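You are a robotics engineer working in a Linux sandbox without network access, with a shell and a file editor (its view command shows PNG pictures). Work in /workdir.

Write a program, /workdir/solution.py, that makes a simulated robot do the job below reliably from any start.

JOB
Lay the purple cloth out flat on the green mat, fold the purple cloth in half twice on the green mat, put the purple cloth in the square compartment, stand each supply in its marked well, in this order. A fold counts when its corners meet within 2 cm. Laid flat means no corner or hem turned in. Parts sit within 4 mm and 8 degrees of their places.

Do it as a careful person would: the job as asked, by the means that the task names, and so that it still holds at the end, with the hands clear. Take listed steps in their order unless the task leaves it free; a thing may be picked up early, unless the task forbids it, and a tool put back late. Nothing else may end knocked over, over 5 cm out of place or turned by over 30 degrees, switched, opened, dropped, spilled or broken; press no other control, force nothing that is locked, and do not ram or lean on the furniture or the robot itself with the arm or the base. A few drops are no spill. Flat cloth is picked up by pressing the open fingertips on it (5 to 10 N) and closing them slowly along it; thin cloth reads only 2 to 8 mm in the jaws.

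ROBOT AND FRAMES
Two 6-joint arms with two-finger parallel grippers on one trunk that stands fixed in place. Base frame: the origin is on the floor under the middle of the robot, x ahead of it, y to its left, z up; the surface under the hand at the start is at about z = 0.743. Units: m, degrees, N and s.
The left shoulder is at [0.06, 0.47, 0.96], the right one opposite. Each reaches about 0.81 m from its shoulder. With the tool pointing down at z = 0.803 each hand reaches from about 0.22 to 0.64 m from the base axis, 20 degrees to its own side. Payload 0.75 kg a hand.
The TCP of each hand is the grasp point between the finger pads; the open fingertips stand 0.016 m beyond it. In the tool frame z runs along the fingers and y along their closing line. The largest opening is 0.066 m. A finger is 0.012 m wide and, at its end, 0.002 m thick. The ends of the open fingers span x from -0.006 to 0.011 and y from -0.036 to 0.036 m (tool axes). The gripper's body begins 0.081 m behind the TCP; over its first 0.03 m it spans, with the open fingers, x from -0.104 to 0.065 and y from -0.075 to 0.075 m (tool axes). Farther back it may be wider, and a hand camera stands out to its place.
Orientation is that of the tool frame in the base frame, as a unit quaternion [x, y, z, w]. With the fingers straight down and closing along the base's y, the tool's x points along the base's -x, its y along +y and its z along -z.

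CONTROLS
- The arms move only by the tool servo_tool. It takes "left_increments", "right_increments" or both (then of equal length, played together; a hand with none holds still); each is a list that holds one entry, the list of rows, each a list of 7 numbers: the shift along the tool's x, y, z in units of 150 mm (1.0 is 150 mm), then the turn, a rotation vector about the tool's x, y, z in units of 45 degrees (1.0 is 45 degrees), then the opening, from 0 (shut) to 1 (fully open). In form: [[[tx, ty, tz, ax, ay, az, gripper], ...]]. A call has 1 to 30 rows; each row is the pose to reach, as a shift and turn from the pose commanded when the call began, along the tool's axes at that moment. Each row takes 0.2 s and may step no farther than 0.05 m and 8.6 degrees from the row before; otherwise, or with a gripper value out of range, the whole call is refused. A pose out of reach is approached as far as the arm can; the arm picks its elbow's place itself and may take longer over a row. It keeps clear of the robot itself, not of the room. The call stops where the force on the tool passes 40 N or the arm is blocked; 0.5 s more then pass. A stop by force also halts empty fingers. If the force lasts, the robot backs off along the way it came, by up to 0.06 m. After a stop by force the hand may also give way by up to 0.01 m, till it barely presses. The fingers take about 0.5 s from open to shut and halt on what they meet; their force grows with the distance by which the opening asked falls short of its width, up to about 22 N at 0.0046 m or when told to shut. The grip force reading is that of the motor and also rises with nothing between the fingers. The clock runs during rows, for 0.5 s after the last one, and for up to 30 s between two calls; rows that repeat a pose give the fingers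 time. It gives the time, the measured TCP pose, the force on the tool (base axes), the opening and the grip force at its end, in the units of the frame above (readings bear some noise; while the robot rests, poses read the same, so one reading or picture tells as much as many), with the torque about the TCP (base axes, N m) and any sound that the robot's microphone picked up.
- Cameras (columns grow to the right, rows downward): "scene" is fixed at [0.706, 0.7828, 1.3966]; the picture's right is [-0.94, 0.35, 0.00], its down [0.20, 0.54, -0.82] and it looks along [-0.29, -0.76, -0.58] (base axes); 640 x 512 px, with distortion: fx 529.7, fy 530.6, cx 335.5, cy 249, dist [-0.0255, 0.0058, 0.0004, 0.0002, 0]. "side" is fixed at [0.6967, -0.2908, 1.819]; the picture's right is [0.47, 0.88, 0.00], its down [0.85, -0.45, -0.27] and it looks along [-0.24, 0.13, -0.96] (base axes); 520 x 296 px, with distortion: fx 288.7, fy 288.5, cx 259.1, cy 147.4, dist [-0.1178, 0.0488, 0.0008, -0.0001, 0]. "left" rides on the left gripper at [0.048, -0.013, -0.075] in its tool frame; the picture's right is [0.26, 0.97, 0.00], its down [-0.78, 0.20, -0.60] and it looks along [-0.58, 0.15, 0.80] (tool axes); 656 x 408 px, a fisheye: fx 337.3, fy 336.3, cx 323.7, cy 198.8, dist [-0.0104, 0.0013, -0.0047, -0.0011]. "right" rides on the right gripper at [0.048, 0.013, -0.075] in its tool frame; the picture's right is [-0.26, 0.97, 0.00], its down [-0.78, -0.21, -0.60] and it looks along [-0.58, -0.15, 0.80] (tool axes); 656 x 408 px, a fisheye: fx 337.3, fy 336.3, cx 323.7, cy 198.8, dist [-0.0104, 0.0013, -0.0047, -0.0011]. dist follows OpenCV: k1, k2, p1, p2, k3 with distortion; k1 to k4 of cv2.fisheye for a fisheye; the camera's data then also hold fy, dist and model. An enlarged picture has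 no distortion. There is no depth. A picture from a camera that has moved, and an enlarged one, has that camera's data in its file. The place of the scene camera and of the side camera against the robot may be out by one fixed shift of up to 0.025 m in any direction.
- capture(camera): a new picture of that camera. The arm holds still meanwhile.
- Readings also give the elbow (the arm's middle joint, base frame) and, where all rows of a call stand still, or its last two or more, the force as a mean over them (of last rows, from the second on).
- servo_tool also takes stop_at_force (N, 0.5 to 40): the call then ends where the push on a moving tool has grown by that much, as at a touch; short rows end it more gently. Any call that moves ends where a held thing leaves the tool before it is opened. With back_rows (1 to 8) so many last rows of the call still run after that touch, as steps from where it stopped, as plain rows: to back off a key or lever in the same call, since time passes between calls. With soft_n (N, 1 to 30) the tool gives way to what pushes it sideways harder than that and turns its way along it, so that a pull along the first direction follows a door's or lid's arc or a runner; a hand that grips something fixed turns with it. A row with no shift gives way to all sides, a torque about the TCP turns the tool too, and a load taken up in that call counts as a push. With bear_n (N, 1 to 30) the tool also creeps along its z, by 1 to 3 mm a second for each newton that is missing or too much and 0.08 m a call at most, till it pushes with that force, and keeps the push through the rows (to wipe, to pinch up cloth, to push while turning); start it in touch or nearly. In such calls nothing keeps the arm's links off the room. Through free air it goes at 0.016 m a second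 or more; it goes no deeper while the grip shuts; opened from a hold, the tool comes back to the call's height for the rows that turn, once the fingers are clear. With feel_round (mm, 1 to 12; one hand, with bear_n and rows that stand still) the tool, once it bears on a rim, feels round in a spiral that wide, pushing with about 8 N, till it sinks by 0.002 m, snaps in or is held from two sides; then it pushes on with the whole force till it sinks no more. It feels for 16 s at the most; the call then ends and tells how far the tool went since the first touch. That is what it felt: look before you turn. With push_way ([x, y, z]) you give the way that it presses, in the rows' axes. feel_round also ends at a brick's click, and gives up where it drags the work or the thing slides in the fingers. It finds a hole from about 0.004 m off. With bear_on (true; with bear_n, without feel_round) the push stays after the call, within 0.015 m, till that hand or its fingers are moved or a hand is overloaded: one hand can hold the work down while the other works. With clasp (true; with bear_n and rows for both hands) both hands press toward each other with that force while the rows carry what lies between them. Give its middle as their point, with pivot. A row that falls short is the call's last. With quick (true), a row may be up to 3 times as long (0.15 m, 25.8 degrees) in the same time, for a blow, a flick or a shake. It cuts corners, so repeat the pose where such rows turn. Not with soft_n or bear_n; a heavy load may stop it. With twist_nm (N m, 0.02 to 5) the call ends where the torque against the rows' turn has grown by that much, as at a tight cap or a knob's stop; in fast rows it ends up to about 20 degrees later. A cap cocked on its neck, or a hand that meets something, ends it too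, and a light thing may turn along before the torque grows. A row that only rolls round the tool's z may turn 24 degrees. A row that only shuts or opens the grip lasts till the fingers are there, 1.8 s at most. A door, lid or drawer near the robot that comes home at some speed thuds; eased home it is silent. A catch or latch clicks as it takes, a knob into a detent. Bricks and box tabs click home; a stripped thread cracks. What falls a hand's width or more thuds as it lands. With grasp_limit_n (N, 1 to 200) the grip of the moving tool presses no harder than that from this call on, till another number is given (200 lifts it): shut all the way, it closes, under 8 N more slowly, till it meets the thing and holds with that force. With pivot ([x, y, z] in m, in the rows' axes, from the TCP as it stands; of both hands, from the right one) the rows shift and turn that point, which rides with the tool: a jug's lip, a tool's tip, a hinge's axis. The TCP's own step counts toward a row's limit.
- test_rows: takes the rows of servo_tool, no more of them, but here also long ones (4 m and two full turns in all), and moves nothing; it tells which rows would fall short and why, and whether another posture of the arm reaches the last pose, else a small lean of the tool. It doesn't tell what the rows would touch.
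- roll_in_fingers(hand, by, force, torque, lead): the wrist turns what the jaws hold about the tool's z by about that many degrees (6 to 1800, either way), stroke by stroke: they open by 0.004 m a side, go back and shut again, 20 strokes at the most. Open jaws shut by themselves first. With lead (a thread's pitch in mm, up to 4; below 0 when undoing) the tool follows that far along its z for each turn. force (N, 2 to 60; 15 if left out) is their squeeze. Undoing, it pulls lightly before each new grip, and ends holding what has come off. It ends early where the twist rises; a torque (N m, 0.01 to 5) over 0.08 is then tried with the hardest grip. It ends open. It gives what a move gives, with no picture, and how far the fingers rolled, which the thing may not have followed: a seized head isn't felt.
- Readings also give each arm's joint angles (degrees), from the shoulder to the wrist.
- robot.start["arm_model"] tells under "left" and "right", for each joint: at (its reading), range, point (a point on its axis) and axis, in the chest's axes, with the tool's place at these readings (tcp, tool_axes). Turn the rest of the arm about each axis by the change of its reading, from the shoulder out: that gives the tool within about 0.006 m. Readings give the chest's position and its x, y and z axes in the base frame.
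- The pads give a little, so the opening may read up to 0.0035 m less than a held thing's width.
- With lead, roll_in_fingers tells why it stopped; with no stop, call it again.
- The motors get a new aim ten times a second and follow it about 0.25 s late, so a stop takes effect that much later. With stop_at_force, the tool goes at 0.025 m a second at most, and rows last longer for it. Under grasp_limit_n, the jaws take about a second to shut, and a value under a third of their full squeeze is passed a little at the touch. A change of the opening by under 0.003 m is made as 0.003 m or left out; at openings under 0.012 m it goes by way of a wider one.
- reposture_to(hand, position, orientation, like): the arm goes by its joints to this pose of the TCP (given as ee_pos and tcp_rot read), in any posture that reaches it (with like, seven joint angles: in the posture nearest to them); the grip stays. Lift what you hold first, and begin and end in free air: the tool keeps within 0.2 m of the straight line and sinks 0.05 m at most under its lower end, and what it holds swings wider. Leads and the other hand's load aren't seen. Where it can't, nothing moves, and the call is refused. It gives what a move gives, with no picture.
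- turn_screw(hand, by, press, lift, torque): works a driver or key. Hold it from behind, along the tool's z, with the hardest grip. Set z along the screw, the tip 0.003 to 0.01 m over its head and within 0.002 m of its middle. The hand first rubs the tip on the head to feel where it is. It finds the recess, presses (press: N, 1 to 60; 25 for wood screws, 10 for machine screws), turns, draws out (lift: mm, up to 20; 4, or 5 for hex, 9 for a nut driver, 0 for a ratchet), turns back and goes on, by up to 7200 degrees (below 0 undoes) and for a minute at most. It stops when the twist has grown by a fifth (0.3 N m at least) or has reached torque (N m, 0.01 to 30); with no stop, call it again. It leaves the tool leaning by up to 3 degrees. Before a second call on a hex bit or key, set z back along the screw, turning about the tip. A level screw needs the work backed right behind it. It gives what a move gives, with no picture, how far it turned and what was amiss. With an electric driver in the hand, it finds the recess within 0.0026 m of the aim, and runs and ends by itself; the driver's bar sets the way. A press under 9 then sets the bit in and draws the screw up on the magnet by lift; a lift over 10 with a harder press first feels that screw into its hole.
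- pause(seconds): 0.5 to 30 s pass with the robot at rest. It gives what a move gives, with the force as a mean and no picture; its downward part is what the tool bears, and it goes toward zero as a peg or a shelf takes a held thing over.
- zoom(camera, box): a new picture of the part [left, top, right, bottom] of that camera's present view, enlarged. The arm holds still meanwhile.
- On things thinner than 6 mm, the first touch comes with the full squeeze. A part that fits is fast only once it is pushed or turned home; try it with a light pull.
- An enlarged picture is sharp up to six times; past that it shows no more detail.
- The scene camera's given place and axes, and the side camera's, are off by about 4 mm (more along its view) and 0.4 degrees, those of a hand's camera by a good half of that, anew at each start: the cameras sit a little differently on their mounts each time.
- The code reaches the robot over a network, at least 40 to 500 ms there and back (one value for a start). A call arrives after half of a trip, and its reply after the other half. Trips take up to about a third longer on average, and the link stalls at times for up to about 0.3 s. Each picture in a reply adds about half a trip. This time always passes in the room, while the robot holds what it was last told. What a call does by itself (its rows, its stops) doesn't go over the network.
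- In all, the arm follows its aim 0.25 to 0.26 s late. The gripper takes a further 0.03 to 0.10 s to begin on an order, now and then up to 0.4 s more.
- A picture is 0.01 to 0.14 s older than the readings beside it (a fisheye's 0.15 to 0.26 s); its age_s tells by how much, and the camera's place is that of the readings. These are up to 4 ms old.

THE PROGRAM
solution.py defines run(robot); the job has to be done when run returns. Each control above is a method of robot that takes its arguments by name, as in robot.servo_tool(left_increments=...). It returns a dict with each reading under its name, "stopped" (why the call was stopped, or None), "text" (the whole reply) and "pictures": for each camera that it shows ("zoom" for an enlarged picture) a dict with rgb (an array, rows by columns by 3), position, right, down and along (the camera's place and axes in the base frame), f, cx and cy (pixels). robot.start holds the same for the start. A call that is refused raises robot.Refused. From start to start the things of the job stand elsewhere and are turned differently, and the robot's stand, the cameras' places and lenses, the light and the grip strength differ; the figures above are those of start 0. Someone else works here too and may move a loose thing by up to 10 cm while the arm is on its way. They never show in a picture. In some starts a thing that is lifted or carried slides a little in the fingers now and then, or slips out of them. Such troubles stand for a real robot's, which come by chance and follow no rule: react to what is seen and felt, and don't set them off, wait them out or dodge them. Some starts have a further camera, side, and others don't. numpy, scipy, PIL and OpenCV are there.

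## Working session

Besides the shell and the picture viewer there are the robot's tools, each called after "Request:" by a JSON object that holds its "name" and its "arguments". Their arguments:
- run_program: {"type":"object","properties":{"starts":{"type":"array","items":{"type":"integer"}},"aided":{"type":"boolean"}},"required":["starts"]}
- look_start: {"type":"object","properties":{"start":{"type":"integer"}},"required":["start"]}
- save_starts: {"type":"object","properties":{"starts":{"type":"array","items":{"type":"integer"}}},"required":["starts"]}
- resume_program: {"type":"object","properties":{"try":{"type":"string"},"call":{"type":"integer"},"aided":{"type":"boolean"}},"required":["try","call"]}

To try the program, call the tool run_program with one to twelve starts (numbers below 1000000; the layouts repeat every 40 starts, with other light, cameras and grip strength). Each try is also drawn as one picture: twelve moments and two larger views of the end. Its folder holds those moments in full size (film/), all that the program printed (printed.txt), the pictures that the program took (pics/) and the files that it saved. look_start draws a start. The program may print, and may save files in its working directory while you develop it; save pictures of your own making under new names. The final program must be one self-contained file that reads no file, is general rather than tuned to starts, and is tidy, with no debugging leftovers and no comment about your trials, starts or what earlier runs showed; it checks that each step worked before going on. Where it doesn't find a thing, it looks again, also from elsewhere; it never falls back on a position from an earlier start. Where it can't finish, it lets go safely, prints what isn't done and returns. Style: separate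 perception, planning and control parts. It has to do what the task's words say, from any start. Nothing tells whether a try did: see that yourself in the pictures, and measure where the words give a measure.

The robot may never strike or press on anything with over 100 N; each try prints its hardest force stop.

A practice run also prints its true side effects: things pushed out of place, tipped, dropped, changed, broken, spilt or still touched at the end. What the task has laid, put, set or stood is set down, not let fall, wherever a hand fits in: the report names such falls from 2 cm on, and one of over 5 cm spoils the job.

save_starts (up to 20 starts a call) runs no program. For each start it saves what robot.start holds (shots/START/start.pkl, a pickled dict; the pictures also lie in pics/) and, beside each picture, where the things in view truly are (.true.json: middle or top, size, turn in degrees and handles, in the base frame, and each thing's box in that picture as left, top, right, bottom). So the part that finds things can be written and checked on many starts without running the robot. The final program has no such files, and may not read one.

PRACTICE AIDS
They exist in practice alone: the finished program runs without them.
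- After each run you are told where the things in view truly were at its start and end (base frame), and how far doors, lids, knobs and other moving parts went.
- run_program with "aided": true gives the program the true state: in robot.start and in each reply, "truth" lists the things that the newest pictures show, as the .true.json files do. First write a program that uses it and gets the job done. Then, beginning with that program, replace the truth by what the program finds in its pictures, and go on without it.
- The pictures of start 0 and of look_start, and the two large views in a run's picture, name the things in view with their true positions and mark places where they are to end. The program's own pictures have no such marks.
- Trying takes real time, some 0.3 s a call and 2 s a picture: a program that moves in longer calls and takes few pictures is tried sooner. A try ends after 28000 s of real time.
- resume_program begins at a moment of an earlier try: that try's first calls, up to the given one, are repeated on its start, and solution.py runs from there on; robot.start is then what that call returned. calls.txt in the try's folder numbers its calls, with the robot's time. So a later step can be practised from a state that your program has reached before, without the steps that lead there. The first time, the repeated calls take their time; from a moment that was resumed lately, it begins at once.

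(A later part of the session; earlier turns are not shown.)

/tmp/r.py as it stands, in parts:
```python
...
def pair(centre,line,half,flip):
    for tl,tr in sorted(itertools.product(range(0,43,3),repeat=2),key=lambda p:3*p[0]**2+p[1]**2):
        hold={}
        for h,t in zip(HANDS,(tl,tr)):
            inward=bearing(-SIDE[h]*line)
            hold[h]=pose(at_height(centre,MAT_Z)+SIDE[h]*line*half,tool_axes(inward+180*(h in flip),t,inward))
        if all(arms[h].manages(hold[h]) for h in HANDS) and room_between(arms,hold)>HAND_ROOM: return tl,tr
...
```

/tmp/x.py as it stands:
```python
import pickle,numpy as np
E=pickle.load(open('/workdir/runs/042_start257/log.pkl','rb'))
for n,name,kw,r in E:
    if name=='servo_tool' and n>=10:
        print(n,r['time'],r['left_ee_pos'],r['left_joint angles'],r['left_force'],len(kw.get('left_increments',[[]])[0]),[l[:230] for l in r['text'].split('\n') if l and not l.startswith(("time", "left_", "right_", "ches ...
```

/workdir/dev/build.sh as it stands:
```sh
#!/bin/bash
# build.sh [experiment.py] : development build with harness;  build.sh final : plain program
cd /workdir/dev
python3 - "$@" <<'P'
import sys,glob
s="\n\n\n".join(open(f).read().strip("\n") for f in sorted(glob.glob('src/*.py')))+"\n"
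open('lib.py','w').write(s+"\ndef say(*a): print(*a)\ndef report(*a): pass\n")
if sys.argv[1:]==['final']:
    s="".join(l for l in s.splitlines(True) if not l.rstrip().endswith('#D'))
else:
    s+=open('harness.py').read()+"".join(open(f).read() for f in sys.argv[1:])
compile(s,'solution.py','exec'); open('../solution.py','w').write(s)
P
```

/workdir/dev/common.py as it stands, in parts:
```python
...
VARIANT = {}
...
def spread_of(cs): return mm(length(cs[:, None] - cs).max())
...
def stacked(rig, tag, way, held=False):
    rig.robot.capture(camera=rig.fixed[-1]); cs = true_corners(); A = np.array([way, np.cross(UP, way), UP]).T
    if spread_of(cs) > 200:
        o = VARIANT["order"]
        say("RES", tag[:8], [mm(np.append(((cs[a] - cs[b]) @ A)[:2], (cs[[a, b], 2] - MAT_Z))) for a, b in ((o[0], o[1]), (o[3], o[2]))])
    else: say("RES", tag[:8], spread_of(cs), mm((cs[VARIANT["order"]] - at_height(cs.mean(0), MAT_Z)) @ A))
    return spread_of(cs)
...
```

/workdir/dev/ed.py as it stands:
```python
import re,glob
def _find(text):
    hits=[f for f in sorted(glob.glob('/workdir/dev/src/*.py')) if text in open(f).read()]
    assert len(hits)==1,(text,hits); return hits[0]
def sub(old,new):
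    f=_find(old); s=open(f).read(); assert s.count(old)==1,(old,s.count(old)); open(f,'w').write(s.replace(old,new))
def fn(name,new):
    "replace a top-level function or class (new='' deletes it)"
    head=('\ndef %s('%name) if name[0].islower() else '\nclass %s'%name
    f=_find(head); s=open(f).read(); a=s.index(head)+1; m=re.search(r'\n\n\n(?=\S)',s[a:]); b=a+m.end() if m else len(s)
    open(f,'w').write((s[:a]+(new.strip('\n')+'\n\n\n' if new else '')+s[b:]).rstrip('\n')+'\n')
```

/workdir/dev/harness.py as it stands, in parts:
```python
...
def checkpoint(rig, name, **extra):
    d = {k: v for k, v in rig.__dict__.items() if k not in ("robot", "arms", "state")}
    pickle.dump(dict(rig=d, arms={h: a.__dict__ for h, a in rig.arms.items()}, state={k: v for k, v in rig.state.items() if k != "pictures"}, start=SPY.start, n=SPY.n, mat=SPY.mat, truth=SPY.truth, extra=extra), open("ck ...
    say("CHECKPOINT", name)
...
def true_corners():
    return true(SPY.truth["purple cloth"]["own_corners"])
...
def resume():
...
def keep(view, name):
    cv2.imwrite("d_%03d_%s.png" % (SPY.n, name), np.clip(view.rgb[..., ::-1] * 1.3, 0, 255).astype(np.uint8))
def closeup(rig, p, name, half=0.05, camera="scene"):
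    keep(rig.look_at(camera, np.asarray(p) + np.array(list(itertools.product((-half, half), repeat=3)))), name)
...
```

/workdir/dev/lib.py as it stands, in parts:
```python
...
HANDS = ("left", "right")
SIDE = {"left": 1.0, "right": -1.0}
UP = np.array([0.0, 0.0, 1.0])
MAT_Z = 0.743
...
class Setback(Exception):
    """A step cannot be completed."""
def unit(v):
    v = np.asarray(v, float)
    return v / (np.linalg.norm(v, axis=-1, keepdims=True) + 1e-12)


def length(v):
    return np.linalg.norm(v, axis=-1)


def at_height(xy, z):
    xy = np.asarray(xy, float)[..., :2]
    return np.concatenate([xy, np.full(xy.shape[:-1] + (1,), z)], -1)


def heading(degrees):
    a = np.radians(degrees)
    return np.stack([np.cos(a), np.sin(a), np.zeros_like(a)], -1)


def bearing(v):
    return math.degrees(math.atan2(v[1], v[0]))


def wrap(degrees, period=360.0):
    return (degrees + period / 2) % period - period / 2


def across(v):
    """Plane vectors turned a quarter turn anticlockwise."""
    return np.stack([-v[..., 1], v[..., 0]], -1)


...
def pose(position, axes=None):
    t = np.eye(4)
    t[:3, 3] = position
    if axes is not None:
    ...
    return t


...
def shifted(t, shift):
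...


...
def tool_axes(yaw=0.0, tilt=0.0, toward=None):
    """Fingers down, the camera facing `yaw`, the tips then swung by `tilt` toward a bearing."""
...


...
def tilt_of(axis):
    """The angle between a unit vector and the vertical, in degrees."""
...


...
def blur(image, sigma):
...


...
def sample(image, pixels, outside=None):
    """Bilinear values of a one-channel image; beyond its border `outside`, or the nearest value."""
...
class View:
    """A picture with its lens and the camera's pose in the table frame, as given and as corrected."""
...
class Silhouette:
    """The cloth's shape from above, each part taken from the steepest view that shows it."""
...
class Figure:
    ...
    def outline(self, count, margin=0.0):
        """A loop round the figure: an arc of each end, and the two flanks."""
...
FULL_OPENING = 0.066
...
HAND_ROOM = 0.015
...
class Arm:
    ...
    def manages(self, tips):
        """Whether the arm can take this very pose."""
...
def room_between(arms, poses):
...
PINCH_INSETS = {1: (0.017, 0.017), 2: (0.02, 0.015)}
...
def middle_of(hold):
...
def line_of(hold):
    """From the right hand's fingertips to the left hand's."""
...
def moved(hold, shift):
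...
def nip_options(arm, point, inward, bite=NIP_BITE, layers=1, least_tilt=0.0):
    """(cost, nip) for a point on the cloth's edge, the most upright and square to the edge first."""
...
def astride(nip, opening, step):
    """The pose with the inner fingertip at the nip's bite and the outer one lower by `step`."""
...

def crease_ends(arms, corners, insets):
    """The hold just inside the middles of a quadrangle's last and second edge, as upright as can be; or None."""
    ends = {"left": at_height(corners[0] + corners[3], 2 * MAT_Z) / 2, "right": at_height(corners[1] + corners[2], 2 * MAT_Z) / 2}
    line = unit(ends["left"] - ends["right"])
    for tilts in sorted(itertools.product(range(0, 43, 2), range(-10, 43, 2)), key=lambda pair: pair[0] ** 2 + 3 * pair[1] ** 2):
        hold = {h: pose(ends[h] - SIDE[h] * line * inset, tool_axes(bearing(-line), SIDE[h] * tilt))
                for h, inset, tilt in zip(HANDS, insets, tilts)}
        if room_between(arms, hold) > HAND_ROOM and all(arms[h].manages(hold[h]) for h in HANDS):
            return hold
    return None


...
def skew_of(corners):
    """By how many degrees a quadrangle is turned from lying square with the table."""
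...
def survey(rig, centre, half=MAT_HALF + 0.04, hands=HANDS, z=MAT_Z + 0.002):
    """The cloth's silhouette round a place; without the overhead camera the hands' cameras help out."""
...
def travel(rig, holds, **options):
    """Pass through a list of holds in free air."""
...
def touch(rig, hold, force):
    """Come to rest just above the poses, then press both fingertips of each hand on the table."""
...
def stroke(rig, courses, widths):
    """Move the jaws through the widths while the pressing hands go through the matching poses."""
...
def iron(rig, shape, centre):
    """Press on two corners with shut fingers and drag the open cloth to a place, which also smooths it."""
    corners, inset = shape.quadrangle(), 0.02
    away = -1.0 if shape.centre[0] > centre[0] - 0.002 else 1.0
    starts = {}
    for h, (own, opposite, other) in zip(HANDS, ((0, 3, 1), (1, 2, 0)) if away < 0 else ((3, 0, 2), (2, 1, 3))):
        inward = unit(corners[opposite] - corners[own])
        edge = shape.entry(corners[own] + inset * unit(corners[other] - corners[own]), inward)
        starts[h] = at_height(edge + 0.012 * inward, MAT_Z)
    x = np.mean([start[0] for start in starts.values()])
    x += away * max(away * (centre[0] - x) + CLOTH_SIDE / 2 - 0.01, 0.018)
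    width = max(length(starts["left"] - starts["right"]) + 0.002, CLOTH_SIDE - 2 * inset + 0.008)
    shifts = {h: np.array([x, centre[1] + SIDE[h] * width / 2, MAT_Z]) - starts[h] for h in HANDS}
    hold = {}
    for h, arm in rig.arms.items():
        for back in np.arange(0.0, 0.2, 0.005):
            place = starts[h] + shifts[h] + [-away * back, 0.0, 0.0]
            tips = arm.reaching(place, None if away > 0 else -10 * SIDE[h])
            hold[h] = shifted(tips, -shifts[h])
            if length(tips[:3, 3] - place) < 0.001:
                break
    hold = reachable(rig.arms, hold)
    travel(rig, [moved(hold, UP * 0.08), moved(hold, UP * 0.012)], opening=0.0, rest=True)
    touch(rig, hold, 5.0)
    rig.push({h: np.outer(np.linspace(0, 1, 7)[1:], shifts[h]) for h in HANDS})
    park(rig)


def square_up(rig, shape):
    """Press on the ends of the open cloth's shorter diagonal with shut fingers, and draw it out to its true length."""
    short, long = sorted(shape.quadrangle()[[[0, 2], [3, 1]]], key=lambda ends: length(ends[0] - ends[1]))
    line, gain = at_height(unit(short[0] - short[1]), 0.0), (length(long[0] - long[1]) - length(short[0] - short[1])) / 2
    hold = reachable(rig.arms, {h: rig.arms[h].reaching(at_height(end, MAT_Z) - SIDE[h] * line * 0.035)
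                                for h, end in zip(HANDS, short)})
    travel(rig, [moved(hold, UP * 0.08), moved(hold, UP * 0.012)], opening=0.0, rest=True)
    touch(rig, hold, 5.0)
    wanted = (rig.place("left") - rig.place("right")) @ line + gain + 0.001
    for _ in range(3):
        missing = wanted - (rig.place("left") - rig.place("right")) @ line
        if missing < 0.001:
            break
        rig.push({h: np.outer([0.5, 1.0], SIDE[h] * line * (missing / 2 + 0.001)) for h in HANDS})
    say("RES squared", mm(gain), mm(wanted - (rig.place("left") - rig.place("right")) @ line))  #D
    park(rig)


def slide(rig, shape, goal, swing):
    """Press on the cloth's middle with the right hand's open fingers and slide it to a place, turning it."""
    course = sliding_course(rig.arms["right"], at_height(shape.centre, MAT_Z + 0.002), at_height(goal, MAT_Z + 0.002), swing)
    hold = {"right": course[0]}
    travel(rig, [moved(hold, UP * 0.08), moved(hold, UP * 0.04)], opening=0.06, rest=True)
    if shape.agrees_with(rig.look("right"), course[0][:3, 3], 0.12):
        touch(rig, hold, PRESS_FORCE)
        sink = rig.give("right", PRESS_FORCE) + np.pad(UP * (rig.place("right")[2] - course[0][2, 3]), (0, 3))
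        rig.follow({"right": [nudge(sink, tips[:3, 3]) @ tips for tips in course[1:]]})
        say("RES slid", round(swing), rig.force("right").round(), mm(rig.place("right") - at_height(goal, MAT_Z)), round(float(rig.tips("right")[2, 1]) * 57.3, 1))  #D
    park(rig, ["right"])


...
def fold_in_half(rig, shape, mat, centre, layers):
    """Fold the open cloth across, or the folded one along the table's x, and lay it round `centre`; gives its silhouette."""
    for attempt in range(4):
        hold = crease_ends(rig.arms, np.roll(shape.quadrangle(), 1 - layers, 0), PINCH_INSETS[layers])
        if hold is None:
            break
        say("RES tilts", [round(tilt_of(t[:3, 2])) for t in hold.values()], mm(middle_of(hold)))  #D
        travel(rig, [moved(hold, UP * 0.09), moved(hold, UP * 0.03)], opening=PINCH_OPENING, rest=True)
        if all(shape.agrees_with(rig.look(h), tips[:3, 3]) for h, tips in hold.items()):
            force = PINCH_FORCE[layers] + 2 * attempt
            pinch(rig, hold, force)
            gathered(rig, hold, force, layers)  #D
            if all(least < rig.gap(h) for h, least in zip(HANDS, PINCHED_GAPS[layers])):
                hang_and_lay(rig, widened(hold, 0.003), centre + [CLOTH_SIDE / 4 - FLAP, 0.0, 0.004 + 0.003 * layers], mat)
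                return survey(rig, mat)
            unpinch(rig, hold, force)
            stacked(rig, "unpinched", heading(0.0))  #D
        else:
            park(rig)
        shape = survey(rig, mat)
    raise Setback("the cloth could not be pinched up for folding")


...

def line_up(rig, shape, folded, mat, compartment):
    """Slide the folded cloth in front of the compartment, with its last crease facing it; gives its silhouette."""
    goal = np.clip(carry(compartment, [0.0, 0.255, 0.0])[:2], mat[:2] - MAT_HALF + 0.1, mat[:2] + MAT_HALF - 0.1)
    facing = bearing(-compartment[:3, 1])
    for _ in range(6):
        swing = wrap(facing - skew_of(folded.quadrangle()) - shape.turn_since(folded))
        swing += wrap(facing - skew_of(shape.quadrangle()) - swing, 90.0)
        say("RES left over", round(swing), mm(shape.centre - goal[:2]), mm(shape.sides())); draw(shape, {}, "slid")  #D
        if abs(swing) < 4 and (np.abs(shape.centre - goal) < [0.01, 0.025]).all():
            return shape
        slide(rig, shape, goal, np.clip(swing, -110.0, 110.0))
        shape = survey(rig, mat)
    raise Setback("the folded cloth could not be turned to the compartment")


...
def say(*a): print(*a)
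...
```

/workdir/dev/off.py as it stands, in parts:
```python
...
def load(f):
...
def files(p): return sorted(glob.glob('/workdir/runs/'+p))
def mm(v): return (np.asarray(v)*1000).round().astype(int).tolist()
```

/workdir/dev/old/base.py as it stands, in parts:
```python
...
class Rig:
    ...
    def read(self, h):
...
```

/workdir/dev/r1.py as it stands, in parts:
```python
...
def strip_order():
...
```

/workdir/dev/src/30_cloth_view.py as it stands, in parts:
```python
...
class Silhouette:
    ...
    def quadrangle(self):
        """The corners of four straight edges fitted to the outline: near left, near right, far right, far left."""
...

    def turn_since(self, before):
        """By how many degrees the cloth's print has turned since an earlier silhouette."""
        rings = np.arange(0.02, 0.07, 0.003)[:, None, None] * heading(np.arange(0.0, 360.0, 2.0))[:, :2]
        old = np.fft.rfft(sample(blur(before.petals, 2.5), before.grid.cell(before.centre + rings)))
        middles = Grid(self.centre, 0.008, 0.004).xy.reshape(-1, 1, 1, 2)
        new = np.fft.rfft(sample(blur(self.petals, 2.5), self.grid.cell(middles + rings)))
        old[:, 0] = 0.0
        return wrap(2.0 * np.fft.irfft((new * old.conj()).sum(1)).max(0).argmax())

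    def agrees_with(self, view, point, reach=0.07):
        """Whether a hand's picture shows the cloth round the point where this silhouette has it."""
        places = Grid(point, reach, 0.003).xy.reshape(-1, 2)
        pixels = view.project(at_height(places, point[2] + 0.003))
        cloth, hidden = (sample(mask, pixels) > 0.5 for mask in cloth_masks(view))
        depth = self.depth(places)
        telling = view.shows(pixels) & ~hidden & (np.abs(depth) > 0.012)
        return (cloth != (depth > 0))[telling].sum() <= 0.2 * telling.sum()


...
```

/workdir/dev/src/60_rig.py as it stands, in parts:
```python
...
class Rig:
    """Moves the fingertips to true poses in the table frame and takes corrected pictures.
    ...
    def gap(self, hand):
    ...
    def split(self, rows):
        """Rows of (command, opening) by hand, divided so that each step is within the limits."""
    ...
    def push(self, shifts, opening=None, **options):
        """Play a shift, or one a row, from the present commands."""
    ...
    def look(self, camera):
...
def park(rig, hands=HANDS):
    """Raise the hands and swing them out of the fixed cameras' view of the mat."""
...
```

View /workdir/pics/m.png

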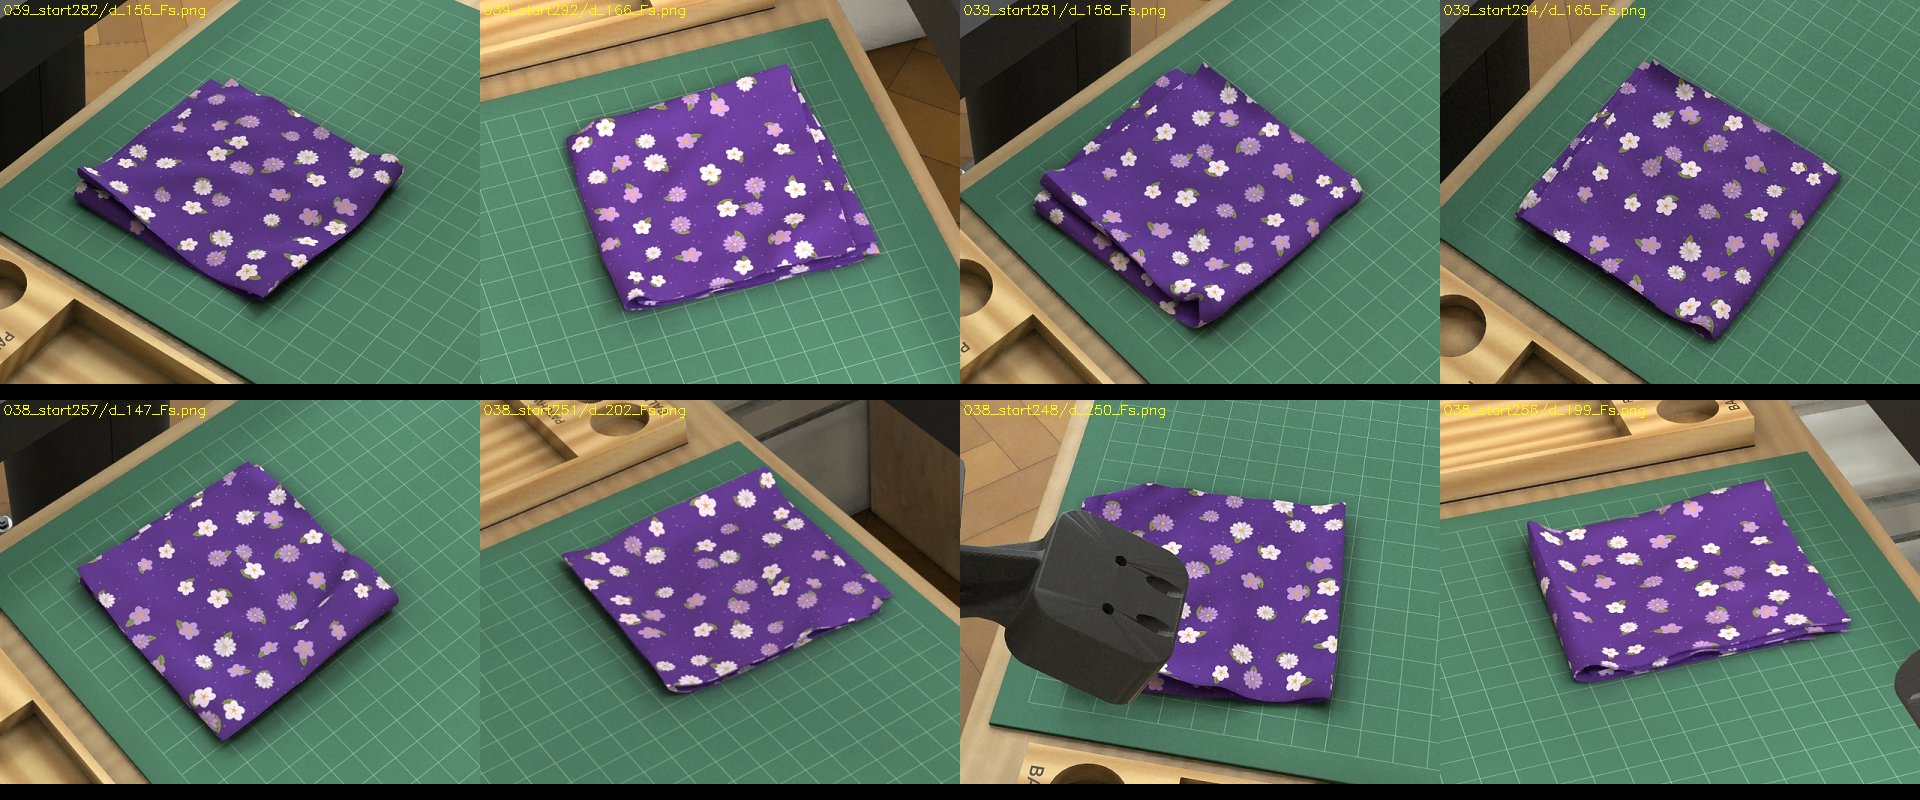

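```bash
cd /workdir/dev; python3 - <<'E'
from ed import *
s=open('src/30_cloth_view.py').read()
a=s.index('    def turn_since(self, before):'); b=s.index('    def agrees_with(')
s=s[:a]+'''    def print_from(self, corner, way, low, high):
        """The cloth's print in a square from low to high, along `way` from a corner and to the left of it."""
        steps = np.arange(low, high, self.grid.step)
        places = corner + steps[None, :, None] * way + steps[:, None, None] * across(way)
        return sample(blur(self.petals, 1.5), self.grid.cell(places))

    def top_corner(self, flat):
        """Find the flat cloth's near right corner, which folding brings to the top, by the print round it.

        Gives the quadrangle from the open corner on, that corner's place, and how well the print matches.
        """
        corners, known = self.quadrangle(), flat.quadrangle()
        whole, part = (flat.print_from(known[1], unit(known[2] - known[1]), 0.004, size) for size in (0.125, 0.075))

        def match(patch, k, skew):
            way = heading(bearing(corners[(k + 1) % 4] - corners[k]) + skew)[:2]
            seen = self.print_from(corners[k], way, -0.008, 0.045 + len(patch) * self.grid.step)
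            _, score, _, cell = cv2.minMaxLoc(cv2.matchTemplate(seen, patch, cv2.TM_CCOEFF_NORMED))
            return score, k, corners[k] + (np.array(cell) * self.grid.step - 0.012) @ [way, across(way)]

        first = max(itertools.product(range(4), (-8, -4, 0, 4, 8)), key=lambda guess: match(whole, *guess)[0])[0]
        score, _, place = max((match(part, first, skew) for skew in range(-14, 15, 2)), key=lambda found: found[0])
        return np.roll(corners, -first, 0), place, score

'''+s[b:]
open('src/30_cloth_view.py','w').write(s)
E
./build.sh common.py r1.py x.py; cat off.py | head -30; grep -n "def load\|def view" *.py | head
```

```text
"""Offline helpers."""
import pickle,glob,sys,cv2,numpy as np
from lib import *
from vm import vm
np.set_printoptions(suppress=True,precision=4,linewidth=200)
def load(f):
    d=pickle.load(open(f,'rb')); v=View(d['picture'],d['frame']); v.pose=d['pose']
    if d['gain'] is not None: v.rgb=v.rgb*d['gain']
    v.d=d; v.mat=d['mat']; v.name=f.split('runs/')[-1].replace('.pkl','').replace('/v/',' ').replace('_start',':'); return v
def tru(v,p): return np.array(p)-np.array(v.d['truth']['green mat']['top'])+v.mat
def corners(v): return tru(v,v.d['truth']['purple cloth']['own_corners'])
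def bgr(im): return np.ascontiguousarray(np.clip(im,0,255).astype(np.uint8)[...,::-1])
def above(v,g,z=MAT_Z): return bgr(v.from_above(v.rgb,at_height(g.xy,z)))
def files(p): return sorted(glob.glob('/workdir/runs/'+p))
def mm(v): return (np.asarray(v)*1000).round().astype(int).tolist()
lib.py:2213:def views_of(rig, hand, centre, half):
off.py:6:def load(f):
```

```bash
cd /workdir/dev; cat >> off.py <<'E'
def shape_at(d,n):
    fs=[f for f in sorted(glob.glob(d+'/v/*.pkl')) if n-4<=int(f.split('/')[-1][:3])<=n]
    k=max(i for i,f in enumerate(fs) if 'scene' in f); vs=[load(f) for f in fs[k:]]
    c=corners(vs[-1]); s=Silhouette(vs,vs[0].mat if c[:,1].mean()>-0.27 else vs[0].mat+[0.027,-0.355,0],0.32,MAT_Z+0.002 if c[:,1].mean()>-0.27 else MAT_Z+0.006); s.cs=c; s.vs=vs; return s
def stages(d):
    return [(int(f.split('/')[-1][2:5]),f.split('/')[-1][6:-4]) for f in sorted(glob.glob(d+'/d_*.png'))]
E
cat > /tmp/x.py <<'E'
from off import *
import time
for d in files('03[689]_start*'):
    seen=set()
    for n,name in stages(d):
        if name=='flat':
            flat=shape_at(d,n); dd=flat.cs-flat.cs.mean(0); k=lambda sx,sy:int((dd[:,0]*sx+dd[:,1]*sy).argmax()); o=[k(-1,-1),k(1,-1),k(1,1),k(-1,1)]
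        if name in('F2','box'):
            s=shape_at(d,n); t=time.time(); q,p,sc=s.top_corner(flat); t=time.time()-t
            B=np.array([unit(q[3]-q[0]),unit(q[1]-q[0])]).T; cs=s.cs[o]
            print(d[-12:].replace('_start',':'),name,len(s.vs),'sc %.2f'%sc,'top',mm((p-q[0])@B),'true',str(mm(np.c_[(cs[:,:2]-q[0])@B,cs[:,2]-MAT_Z])).replace(' ',''),'sp',mm(length(cs[:,None]-cs).max()),'sides',mm(length(np.roll(q,-1,0)-q)),'bl',mm(length(s.outline[:,None]-q).min(0)))
print(t)
E
python3 - < /tmp/x.py
```

```text
036:200 F2 2 sc 0.95 top [-6, 0] true [[-2,0,3],[-57,95,-1],[-59,122,-3],[-5,5,2]] sp 125 sides [234, 226, 161, 160] bl [2, 64, 2, 4]
036:201 F2 2 sc 0.61 top [42, 15] true [[53,13,1],[4,74,2],[86,100,1],[64,20,1]] sp 94 sides [201, 168, 160, 219] bl [51, 4, 3, 9]
036:202 F2 2 sc 0.75 top [-8, 2] true [[-6,3,3],[-45,107,1],[-3,71,1],[18,2,1]] sp 115 sides [216, 208, 160, 170] bl [2, 37, 9, 2]
036:203 F2 2 sc 0.98 top [16, 5] true [[18,5,15],[0,14,2],[2,19,1],[17,0,1]] sp 26 sides [171, 171, 167, 176] bl [13, 4, 4, 4]
036:203 box 2 sc 0.98 top [20, 14] true [[21,13,17],[0,17,7],[2,22,4],[9,2,3]] sp 25 sides [177, 165, 162, 177] bl [10, 7, 6, 5]
036:205 F2 2 sc 0.94 top [10, 2] true [[16,4,16],[5,5,10],[14,20,8],[20,15,1]] sp 19 sides [170, 165, 163, 173] bl [6, 2, 9, 7]
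036:205 box 2 sc 0.37 top [-12, 3] true [[118,164,7],[130,179,3],[100,246,1],[110,254,4]] sp 91 sides [223, 115, 249, 128] bl [21, 11, 23, 1]
036:206 F2 2 sc 0.38 top [27, 42] true [[2,150,9],[51,239,14],[146,154,1],[4,153,2]] sp 145 sides [241, 210, 241, 210] bl [57, 40, 24, 58]
036:210 F2 2 sc 0.96 top [32, 2] true [[36,6,16],[-20,98,14],[-20,94,-3],[41,-9,1]] sp 117 sides [215, 234, 164, 203] bl [36, 50, 1, 5]
036:211 F2 2 sc 0.42 top [2, 11] true [[60,6,1],[-1,132,13],[14,150,18],[60,15,1]] sp 152 sides [211, 223, 211, 223] bl [59, 47, 43, 8]
036:212 F2 2 sc 0.97 top [16, 0] true [[16,0,10],[3,12,7],[6,10,1],[22,4,1]] sp 22 sides [172, 167, 167, 181] bl [12, 2, 5, 6]
036:212 box 2 sc 0.62 top [-13, 40] true [[59,131,25],[133,81,23],[130,88,20],[118,99,3]] sp 77 sides [150, 196, 175, 149] bl [23, 15, 9, 6]
038:245 F2 2 sc 0.97 top [5, 4] true [[5,1,12],[0,20,1],[9,9,4],[40,17,1]] sp 40 sides [171, 174, 168, 169] bl [8, 4, 3, 2]
038:245 box 2 sc 0.92 top [12, 3] true [[14,4,16],[-1,26,9],[4,11,10],[1,15,3]] sp 28 sides [176, 169, 162, 169] bl [11, 2, 4, 3]
038:248 F2 2 sc 0.97 top [11, 1] true [[23,6,5],[4,13,5],[2,14,3],[19,4,2]] sp 23 sides [169, 167, 170, 179] bl [12, 5, 5, 4]
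038:251 F2 2 sc 0.96 top [15, 3] true [[18,4,10],[3,13,2],[3,23,1],[18,6,1]] sp 27 sides [172, 168, 170, 179] bl [14, 5, 4, 3]
038:251 box 2 sc 0.95 top [36, 4] true [[37,5,16],[2,15,11],[1,25,8],[5,6,7]] sp 44 sides [173, 170, 159, 177] bl [9, 5, 6, 8]
038:252 F2 2 sc 0.97 top [19, 3] true [[19,2,7],[4,21,13],[23,1,6],[27,3,3]] sp 32 sides [171, 164, 168, 183] bl [18, 1, 3, 4]
038:255 F2 2 sc 0.94 top [6, 9] true [[6,10,10],[0,17,6],[7,10,1],[29,-2,1]] sp 36 sides [173, 171, 165, 167] bl [10, 2, 6, 3]
038:256 F2 2 sc 0.97 top [0, 5] true [[0,6,5],[3,1,1],[2,16,1],[26,1,1]] sp 29 sides [170, 170, 167, 177] bl [6, 4, 4, 5]
038:256 box 2 sc 0.45 top [23, 26] true [[112,155,10],[124,156,9],[178,131,17],[166,143,16]] sp 68 sides [159, 205, 175, 172] bl [7, 5, 15, 4]
038:257 F2 2 sc 0.97 top [9, 3] true [[12,2,4],[2,5,3],[8,2,3],[11,2,1]] sp 10 sides [173, 173, 166, 166] bl [6, 4, 4, 3]
038:257 box 2 sc 0.98 top [21, 6] true [[22,6,9],[1,7,7],[2,4,5],[2,2,3]] sp 21 sides [173, 166, 161, 170] bl [5, 4, 8, 6]
038:259 F2 3 sc 0.72 top [8, 1] true [[11,7,15],[1,19,1],[-1,25,4],[14,18,1]] sp 25 sides [185, 172, 170, 175] bl [6, 19, 5, 5]
039:281 F2 2 sc 0.98 top [19, 0] true [[18,2,14],[0,13,1],[1,24,1],[10,10,1]] sp 31 sides [178, 169, 169, 176] bl [13, 8, 8, 3]
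039:282 F2 2 sc 0.97 top [18, 1] true [[19,2,10],[2,6,4],[4,15,1],[16,6,1]] sp 22 sides [173, 170, 165, 181] bl [8, 7, 2, 8]
039:284 F2 2 sc 0.96 top [41, -3] true [[47,-4,2],[-21,95,-8],[-4,85,-1],[31,19,1]] sp 119 sides [210, 209, 162, 202] bl [38, 42, 3, 9]
039:287 F2 2 sc 0.88 top [-4, -2] true [[1,-2,15],[-56,105,2],[-29,111,6],[-2,17,9]] sp 114 sides [207, 217, 165, 157] bl [2, 53, 3, 8]
039:289 F2 2 sc 0.97 top [2, 1] true [[0,2,6],[1,2,4],[-10,34,3],[7,20,1]] sp 35 sides [191, 173, 166, 167] bl [4, 22, 1, 2]
039:291 F2 2 sc 0.98 top [14, 10] true [[20,8,5],[-34,96,-1],[-36,86,-3],[11,0,1]] sp 102 sides [202, 201, 161, 177] bl [11, 35, 1, 4]
039:292 F2 2 sc 0.97 top [15, 4] true [[22,3,12],[3,11,2],[4,3,1],[16,0,3]] sp 23 sides [169, 170, 166, 179] bl [5, 5, 8, 7]
039:294 F2 2 sc 0.97 top [10, 7] true [[12,8,18],[2,14,5],[3,6,4],[7,0,4]] sp 17 sides [176, 170, 164, 174] bl [6, 11, 5, 3]
039:296 F2 2 sc 0.96 top [7, -2] true [[16,-2,25],[12,0,18],[-1,10,3],[25,5,9]] sp 30 sides [166, 165, 169, 176] bl [9, 2, 3, 7]
039:296 box 2 sc 0.84 top [33, -3] true [[32,-3,15],[15,11,23],[0,18,11],[5,15,10]] sp 39 sides [178, 175, 162, 176] bl [18, 1, 5, 7]
039:297 F2 2 sc 0.98 top [15, -3] true [[15,0,1],[1,5,1],[4,30,1],[12,26,1]] sp 32 sides [195, 175, 168, 174] bl [7, 23, 4, 3]
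0.11358118057250977
```

```bash
cd /workdir/dev; python3 - <<'E'
from ed import *
fn('crease_ends','''
def facing_hold(arms, left, right, insets):
    """The hold inside the ends of a line on the mat, with the jaws closing across it, as upright as can be."""
    line = at_height(unit(left - right), 0.0)
    for tilts in sorted(itertools.product(range(0, 43, 2), range(-10, 43, 2)), key=lambda pair: pair[0] ** 2 + 3 * pair[1] ** 2):
        hold = {h: pose(at_height(end, MAT_Z) - SIDE[h] * line * inset, tool_axes(bearing(-line), SIDE[h] * tilt))
                for h, end, inset, tilt in zip(HANDS, (left, right), insets, tilts)}
        if room_between(arms, hold) > HAND_ROOM and all(arms[h].manages(hold[h]) for h in HANDS):
            return hold
    raise Setback("the cloth is out of reach")
''')
sub('''        hold = crease_ends(rig.arms, np.roll(shape.quadrangle(), 1 - layers, 0), PINCH_INSETS[layers])
        if hold is None:
            break
''','''        corners = np.roll(shape.quadrangle(), 1 - layers, 0)
        hold = facing_hold(rig.arms, (corners[0] + corners[3]) / 2, (corners[1] + corners[2]) / 2, PINCH_INSETS[layers])
''')
sub('''    touch(rig, hold, 5.0)
    wanted = (rig.place("left") - rig.place("right")) @ line + gain + 0.001
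    for _ in range(3):
        missing = wanted - (rig.place("left") - rig.place("right")) @ line
        if missing < 0.001:
            break
        rig.push({h: np.outer([0.5, 1.0], SIDE[h] * line * (missing / 2 + 0.001)) for h in HANDS})
    say("RES squared", mm(gain), mm(wanted - (rig.place("left") - rig.place("right")) @ line))  #D
    park(rig)
''','''    touch(rig, hold, 5.0)
    shove(rig, {h: SIDE[h] * line for h in HANDS}, gain + 0.001)
    park(rig)


def tuck_in(rig, corners, distance):
    """Pin the outer layers at the last crease, and push the inner ones, which stick out opposite, toward it."""
    aside = 0.03 * unit(corners[1] - corners[0])
    hold = facing_hold(rig.arms, corners[0] + aside, corners[3] + aside, (-0.01, 0.005))
    travel(rig, [moved(hold, UP * 0.08), moved(hold, UP * 0.03)], opening=0.02, rest=True)
    touch(rig, hold, 5.0)
    stacked(rig, "pinned", heading(0.0))  #D
    way = -unit(line_of(hold))
    shove(rig, {"left": way}, distance + 0.006 - (rig.place("left") - hold["left"][:3, 3]) @ way)
    stacked(rig, "shoved", heading(0.0)); closeup(rig, middle_of(hold), "shoved", 0.08)  #D
    park(rig)


def draw_top_layer(rig, corners, top, shift, z):
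    """Draw the top layer's corner outward with one fingertip, while the other one stops the layers under it."""
    way, grip = at_height(unit(shift), 0.0), top + 0.03 * unit(corners[1] - corners[0]) + 0.014 * unit(corners[3] - corners[0])
    inward = across(unit(corners[1] - corners[0]))
    span = (grip - corners[0]) @ inward / -(way[:2] @ inward) + 0.002
    options = [option for option in nip_options(rig.arms["right"], at_height(grip, z), way, span) if option[1].way @ way > 0.9]
    if not options:
        raise Setback("the cloth is out of reach")
    widths = np.linspace(span, span - length(shift), 6).clip(0.008, FULL_OPENING)
    course = [shifted(astride(options[0][1], width, -0.002), UP * 0.002) for width in widths]
    hold = {"right": course[0]}
    travel(rig, [moved(hold, UP * 0.08), moved(hold, UP * 0.03)], opening=widths[0], rest=True)
    touch(rig, hold, 6.0)
    stroke(rig, {"right": course}, widths)
    stacked(rig, "drawn", at_height(unit(corners[3] - corners[0]), 0.0)); closeup(rig, middle_of(hold), "drawn", 0.05)  #D
    park(rig, ["right"])
''')
sub('''def square_up(rig, shape):''','''def shove(rig, ways, distance):
    """Move the pressing hands along their ways until together they have gone so far."""
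    starts = {h: rig.place(h) for h in ways}
    for _ in range(4):
        missing = distance - sum((rig.place(h) - starts[h]) @ way for h, way in ways.items())
        say("  shove", mm(missing))  #D
        if missing < 0.001:
            break
        rig.push({h: np.outer([0.5, 1.0], way * (missing / len(ways) + 0.001)) for h, way in ways.items()})


def square_up(rig, shape):''')
sub('''def line_up(rig, shape, folded, mat, compartment):''','''def line_up(rig, shape, flat, mat, compartment):''')
sub('''        swing = wrap(facing - skew_of(folded.quadrangle()) - shape.turn_since(folded))
        swing += wrap(facing - skew_of(shape.quadrangle()) - swing, 90.0)
''','''        swing = wrap(facing - skew_of(shape.top_corner(flat)[0]))
''')
E
cat >> common.py <<'E'
def gathered(rig, hold, tag, layers):
    if layers == 1: return say("RES pinch", layers, tag, [round(rig.gap(h) * 1000, 1) for h in hold])
    keep(rig.look("left"), "pinchleft")
    line = unit(line_of(hold)); cs = (true_corners()[VARIANT["order"]] - middle_of(hold)) @ np.array([np.cross(line, UP), line, UP]).T
    say("RES pinch", layers, tag, [round(rig.gap(h) * 1000, 1) for h in hold], mm(cs[:, :2]))
def old_flat(d, mat):
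    import glob
    n = int(sorted(glob.glob(d + "/d_*_flat.png"))[0].split("/")[-1][2:5]); vs = []
    for f in sorted(glob.glob(d + "/v/*.pkl")):
        if n - 1 <= int(f.split("/")[-1][:3]) <= n:
            p = pickle.load(open(f, "rb")); v = View(p["picture"], p["frame"]); v.pose = p["pose"]; v.rgb = v.rgb * p["gain"]; vs.append(v)
    return Silhouette(vs, mat, 0.32, MAT_Z + 0.002)
E
cat > x.py <<'E'
def experiment(robot):
    rig, mat = resume(); shape = survey(rig, mat); strip_order(); flat = old_flat("/workdir/runs/038_start257", mat)
    shape = fold_in_half(rig, shape, mat, np.array([0.38, mat[1] - 0.09, MAT_Z]), 2)
    def tell(tag):
        q, top, score = shape.top_corner(flat); B = unit(q[[3, 1]] - q[0]); lag = B @ (top - q[0])
        say("RES seen", mm(lag), round(score, 2), mm(length(np.roll(q, -1, 0) - q))); stacked(rig, tag, at_height(B[0], 0.0)); closeup(rig, at_height(shape.centre, MAT_Z), tag, 0.08); checkpoint(rig, tag)
        return q, top, lag, B
    q, top, lag, B = tell("released")
    if spread_of(true_corners()) > 60: return
    tuck_in(rig, q, 0.012); shape = survey(rig, mat); q, top, lag, B = tell("tucked")
    if lag[0] > 0.006:
        draw_top_layer(rig, q, top, -B[0] * (lag[0] - 0.001) + B[1] * 0.3 * lag[0], MAT_Z); shape = survey(rig, mat); q, top, lag, B = tell("pulled")
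E
./build.sh common.py r1.py x.py; python3 - <<'E'
from off import *
import pickle
c=pickle.load(open('/workdir/runs/038_start257/ck_F2.pkl','rb'))
class R: start=c['start']
rig=Rig(R); rig.__dict__.update(c['rig'])
for h in HANDS: rig.arms[h].__dict__.update(c['arms'][h])
for x in (0.27,0.285,0.30,0.34):
  for y in (-0.08,-0.05):
    try: print(x,y,[round(tilt_of(t[:3,2])) for t in facing_hold(rig.arms,np.array([x,y]),np.array([x+0.175,y]),(-0.01,0.005)).values()], len(nip_options(rig.arms['right'],np.array([x+0.03,y,MAT_Z]),heading(190.),0.03)))
    except Setback: print(x,y,'no')
E
```

```text
0.27 -0.08 [4, 6] 18
0.27 -0.05 [4, 6] 19
0.285 -0.08 [6, 2] 18
0.285 -0.05 [6, 2] 18
0.3 -0.08 [6, 2] 18
0.3 -0.05 [8, 0] 18
0.34 -0.08 [10, 4] 19
0.34 -0.05 no
```

```bash
cd /workdir/dev && ls && ls src && wc -l src/* && cat x.py && cat r1.py
```

```text
build.sh
common.py
dry.py
e27.py
e28.py
e29.py
e30.py
ed.py
flow.py
fz.py
harness.py
lg.sh
lib.py
nipstat.py
off.py
old
r1.py
res.sh
seq2.py
src
tr.py
vm.py
x.py
10_geometry.py
20_view.py
30_cloth_view.py
35_supply_view.py
40_arm.py
50_cloth_plan.py
55_supply_plan.py
60_rig.py
70_calibrate.py
75_cloth_moves.py
77_cloth_steps.py
80_supply_moves.py
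   147 src/10_geometry.py
   252 src/20_view.py
   161 src/30_cloth_view.py
   231 src/35_supply_view.py
   168 src/40_arm.py
   324 src/50_cloth_plan.py
   106 src/55_supply_plan.py
   264 src/60_rig.py
    60 src/70_calibrate.py
   314 src/75_cloth_moves.py
   187 src/77_cloth_steps.py
   271 src/80_supply_moves.py
  2485 total
def experiment(robot):
    rig, mat = resume(); shape = survey(rig, mat); strip_order(); flat = old_flat("/workdir/runs/038_start257", mat)
    shape = fold_in_half(rig, shape, mat, np.array([0.38, mat[1] - 0.09, MAT_Z]), 2)
    def tell(tag):
        q, top, score = shape.top_corner(flat); B = unit(q[[3, 1]] - q[0]); lag = B @ (top - q[0])
        say("RES seen", mm(lag), round(score, 2), mm(length(np.roll(q, -1, 0) - q))); stacked(rig, tag, at_height(B[0], 0.0)); closeup(rig, at_height(shape.centre, MAT_Z), tag, 0.08); checkpoint(rig, tag)
        return q, top, lag, B
    q, top, lag, B = tell("released")
    if spread_of(true_corners()) > 60: return
    tuck_in(rig, q, 0.012); shape = survey(rig, mat); q, top, lag, B = tell("tucked")
    if lag[0] > 0.006:
        draw_top_layer(rig, q, top, -B[0] * (lag[0] - 0.001) + B[1] * 0.3 * lag[0], MAT_Z); shape = survey(rig, mat); q, top, lag, B = tell("pulled")
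DEADLINE = 900
def state(rig, hold, tag, pic=False):
    if pic: closeup(rig, middle_of({h: rig.tips(h) for h in hold}) - UP * 0.05, tag, 0.11)
    else: rig.robot.capture(camera=rig.fixed[-1])
    line = unit(rig.place("left") - rig.place("right")); side = unit(np.cross(line, UP)); A = np.array([side, line, np.cross(side, line)]).T
    say("RES", tag, [round(rig.gap(h) * 1000, 1) for h in hold], "d", mm(length(rig.place("left") - rig.place("right"))), "z", mm([rig.place(h)[2] - MAT_Z for h in hold]), "T", round(tension(rig)),
        mm((true_corners()[VARIANT["order"]] - np.mean([rig.place(h) for h in hold], 0)) @ A))
def strip_order():
    cs = true_corners(); right = np.argsort(cs[:, 1])[:2]; left = np.argsort(cs[:, 1])[2:]
    a = right[cs[right, 2].argmax()]; b = right[right != a][0]
    d = [k for k in left if (k - a) % 2][0]; c = left[left != d][0]
    VARIANT["order"] = [a, b, c, d]
def finish_lay(rig, course, hold):
    way = heading(0.0)
    leaving = ((0.012, 0.002, 0.0), (0.02, 0.006, 0.002), (0.028, 0.012, 0.008), (0.034, 0.02, 0.02), (0.034, 0.03, 0.05))
    holds = [reachable(rig.arms, {h: shifted(t, UP * (up + width / 2 * abs(t[2, 1])) + way * out) for h, t in course[-1].items()})
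             for width, out, up in leaving]
    rig.follow({h: [step[h] for step in holds] for h in hold}, [width for width, _, _ in leaving])
    park(rig)
```

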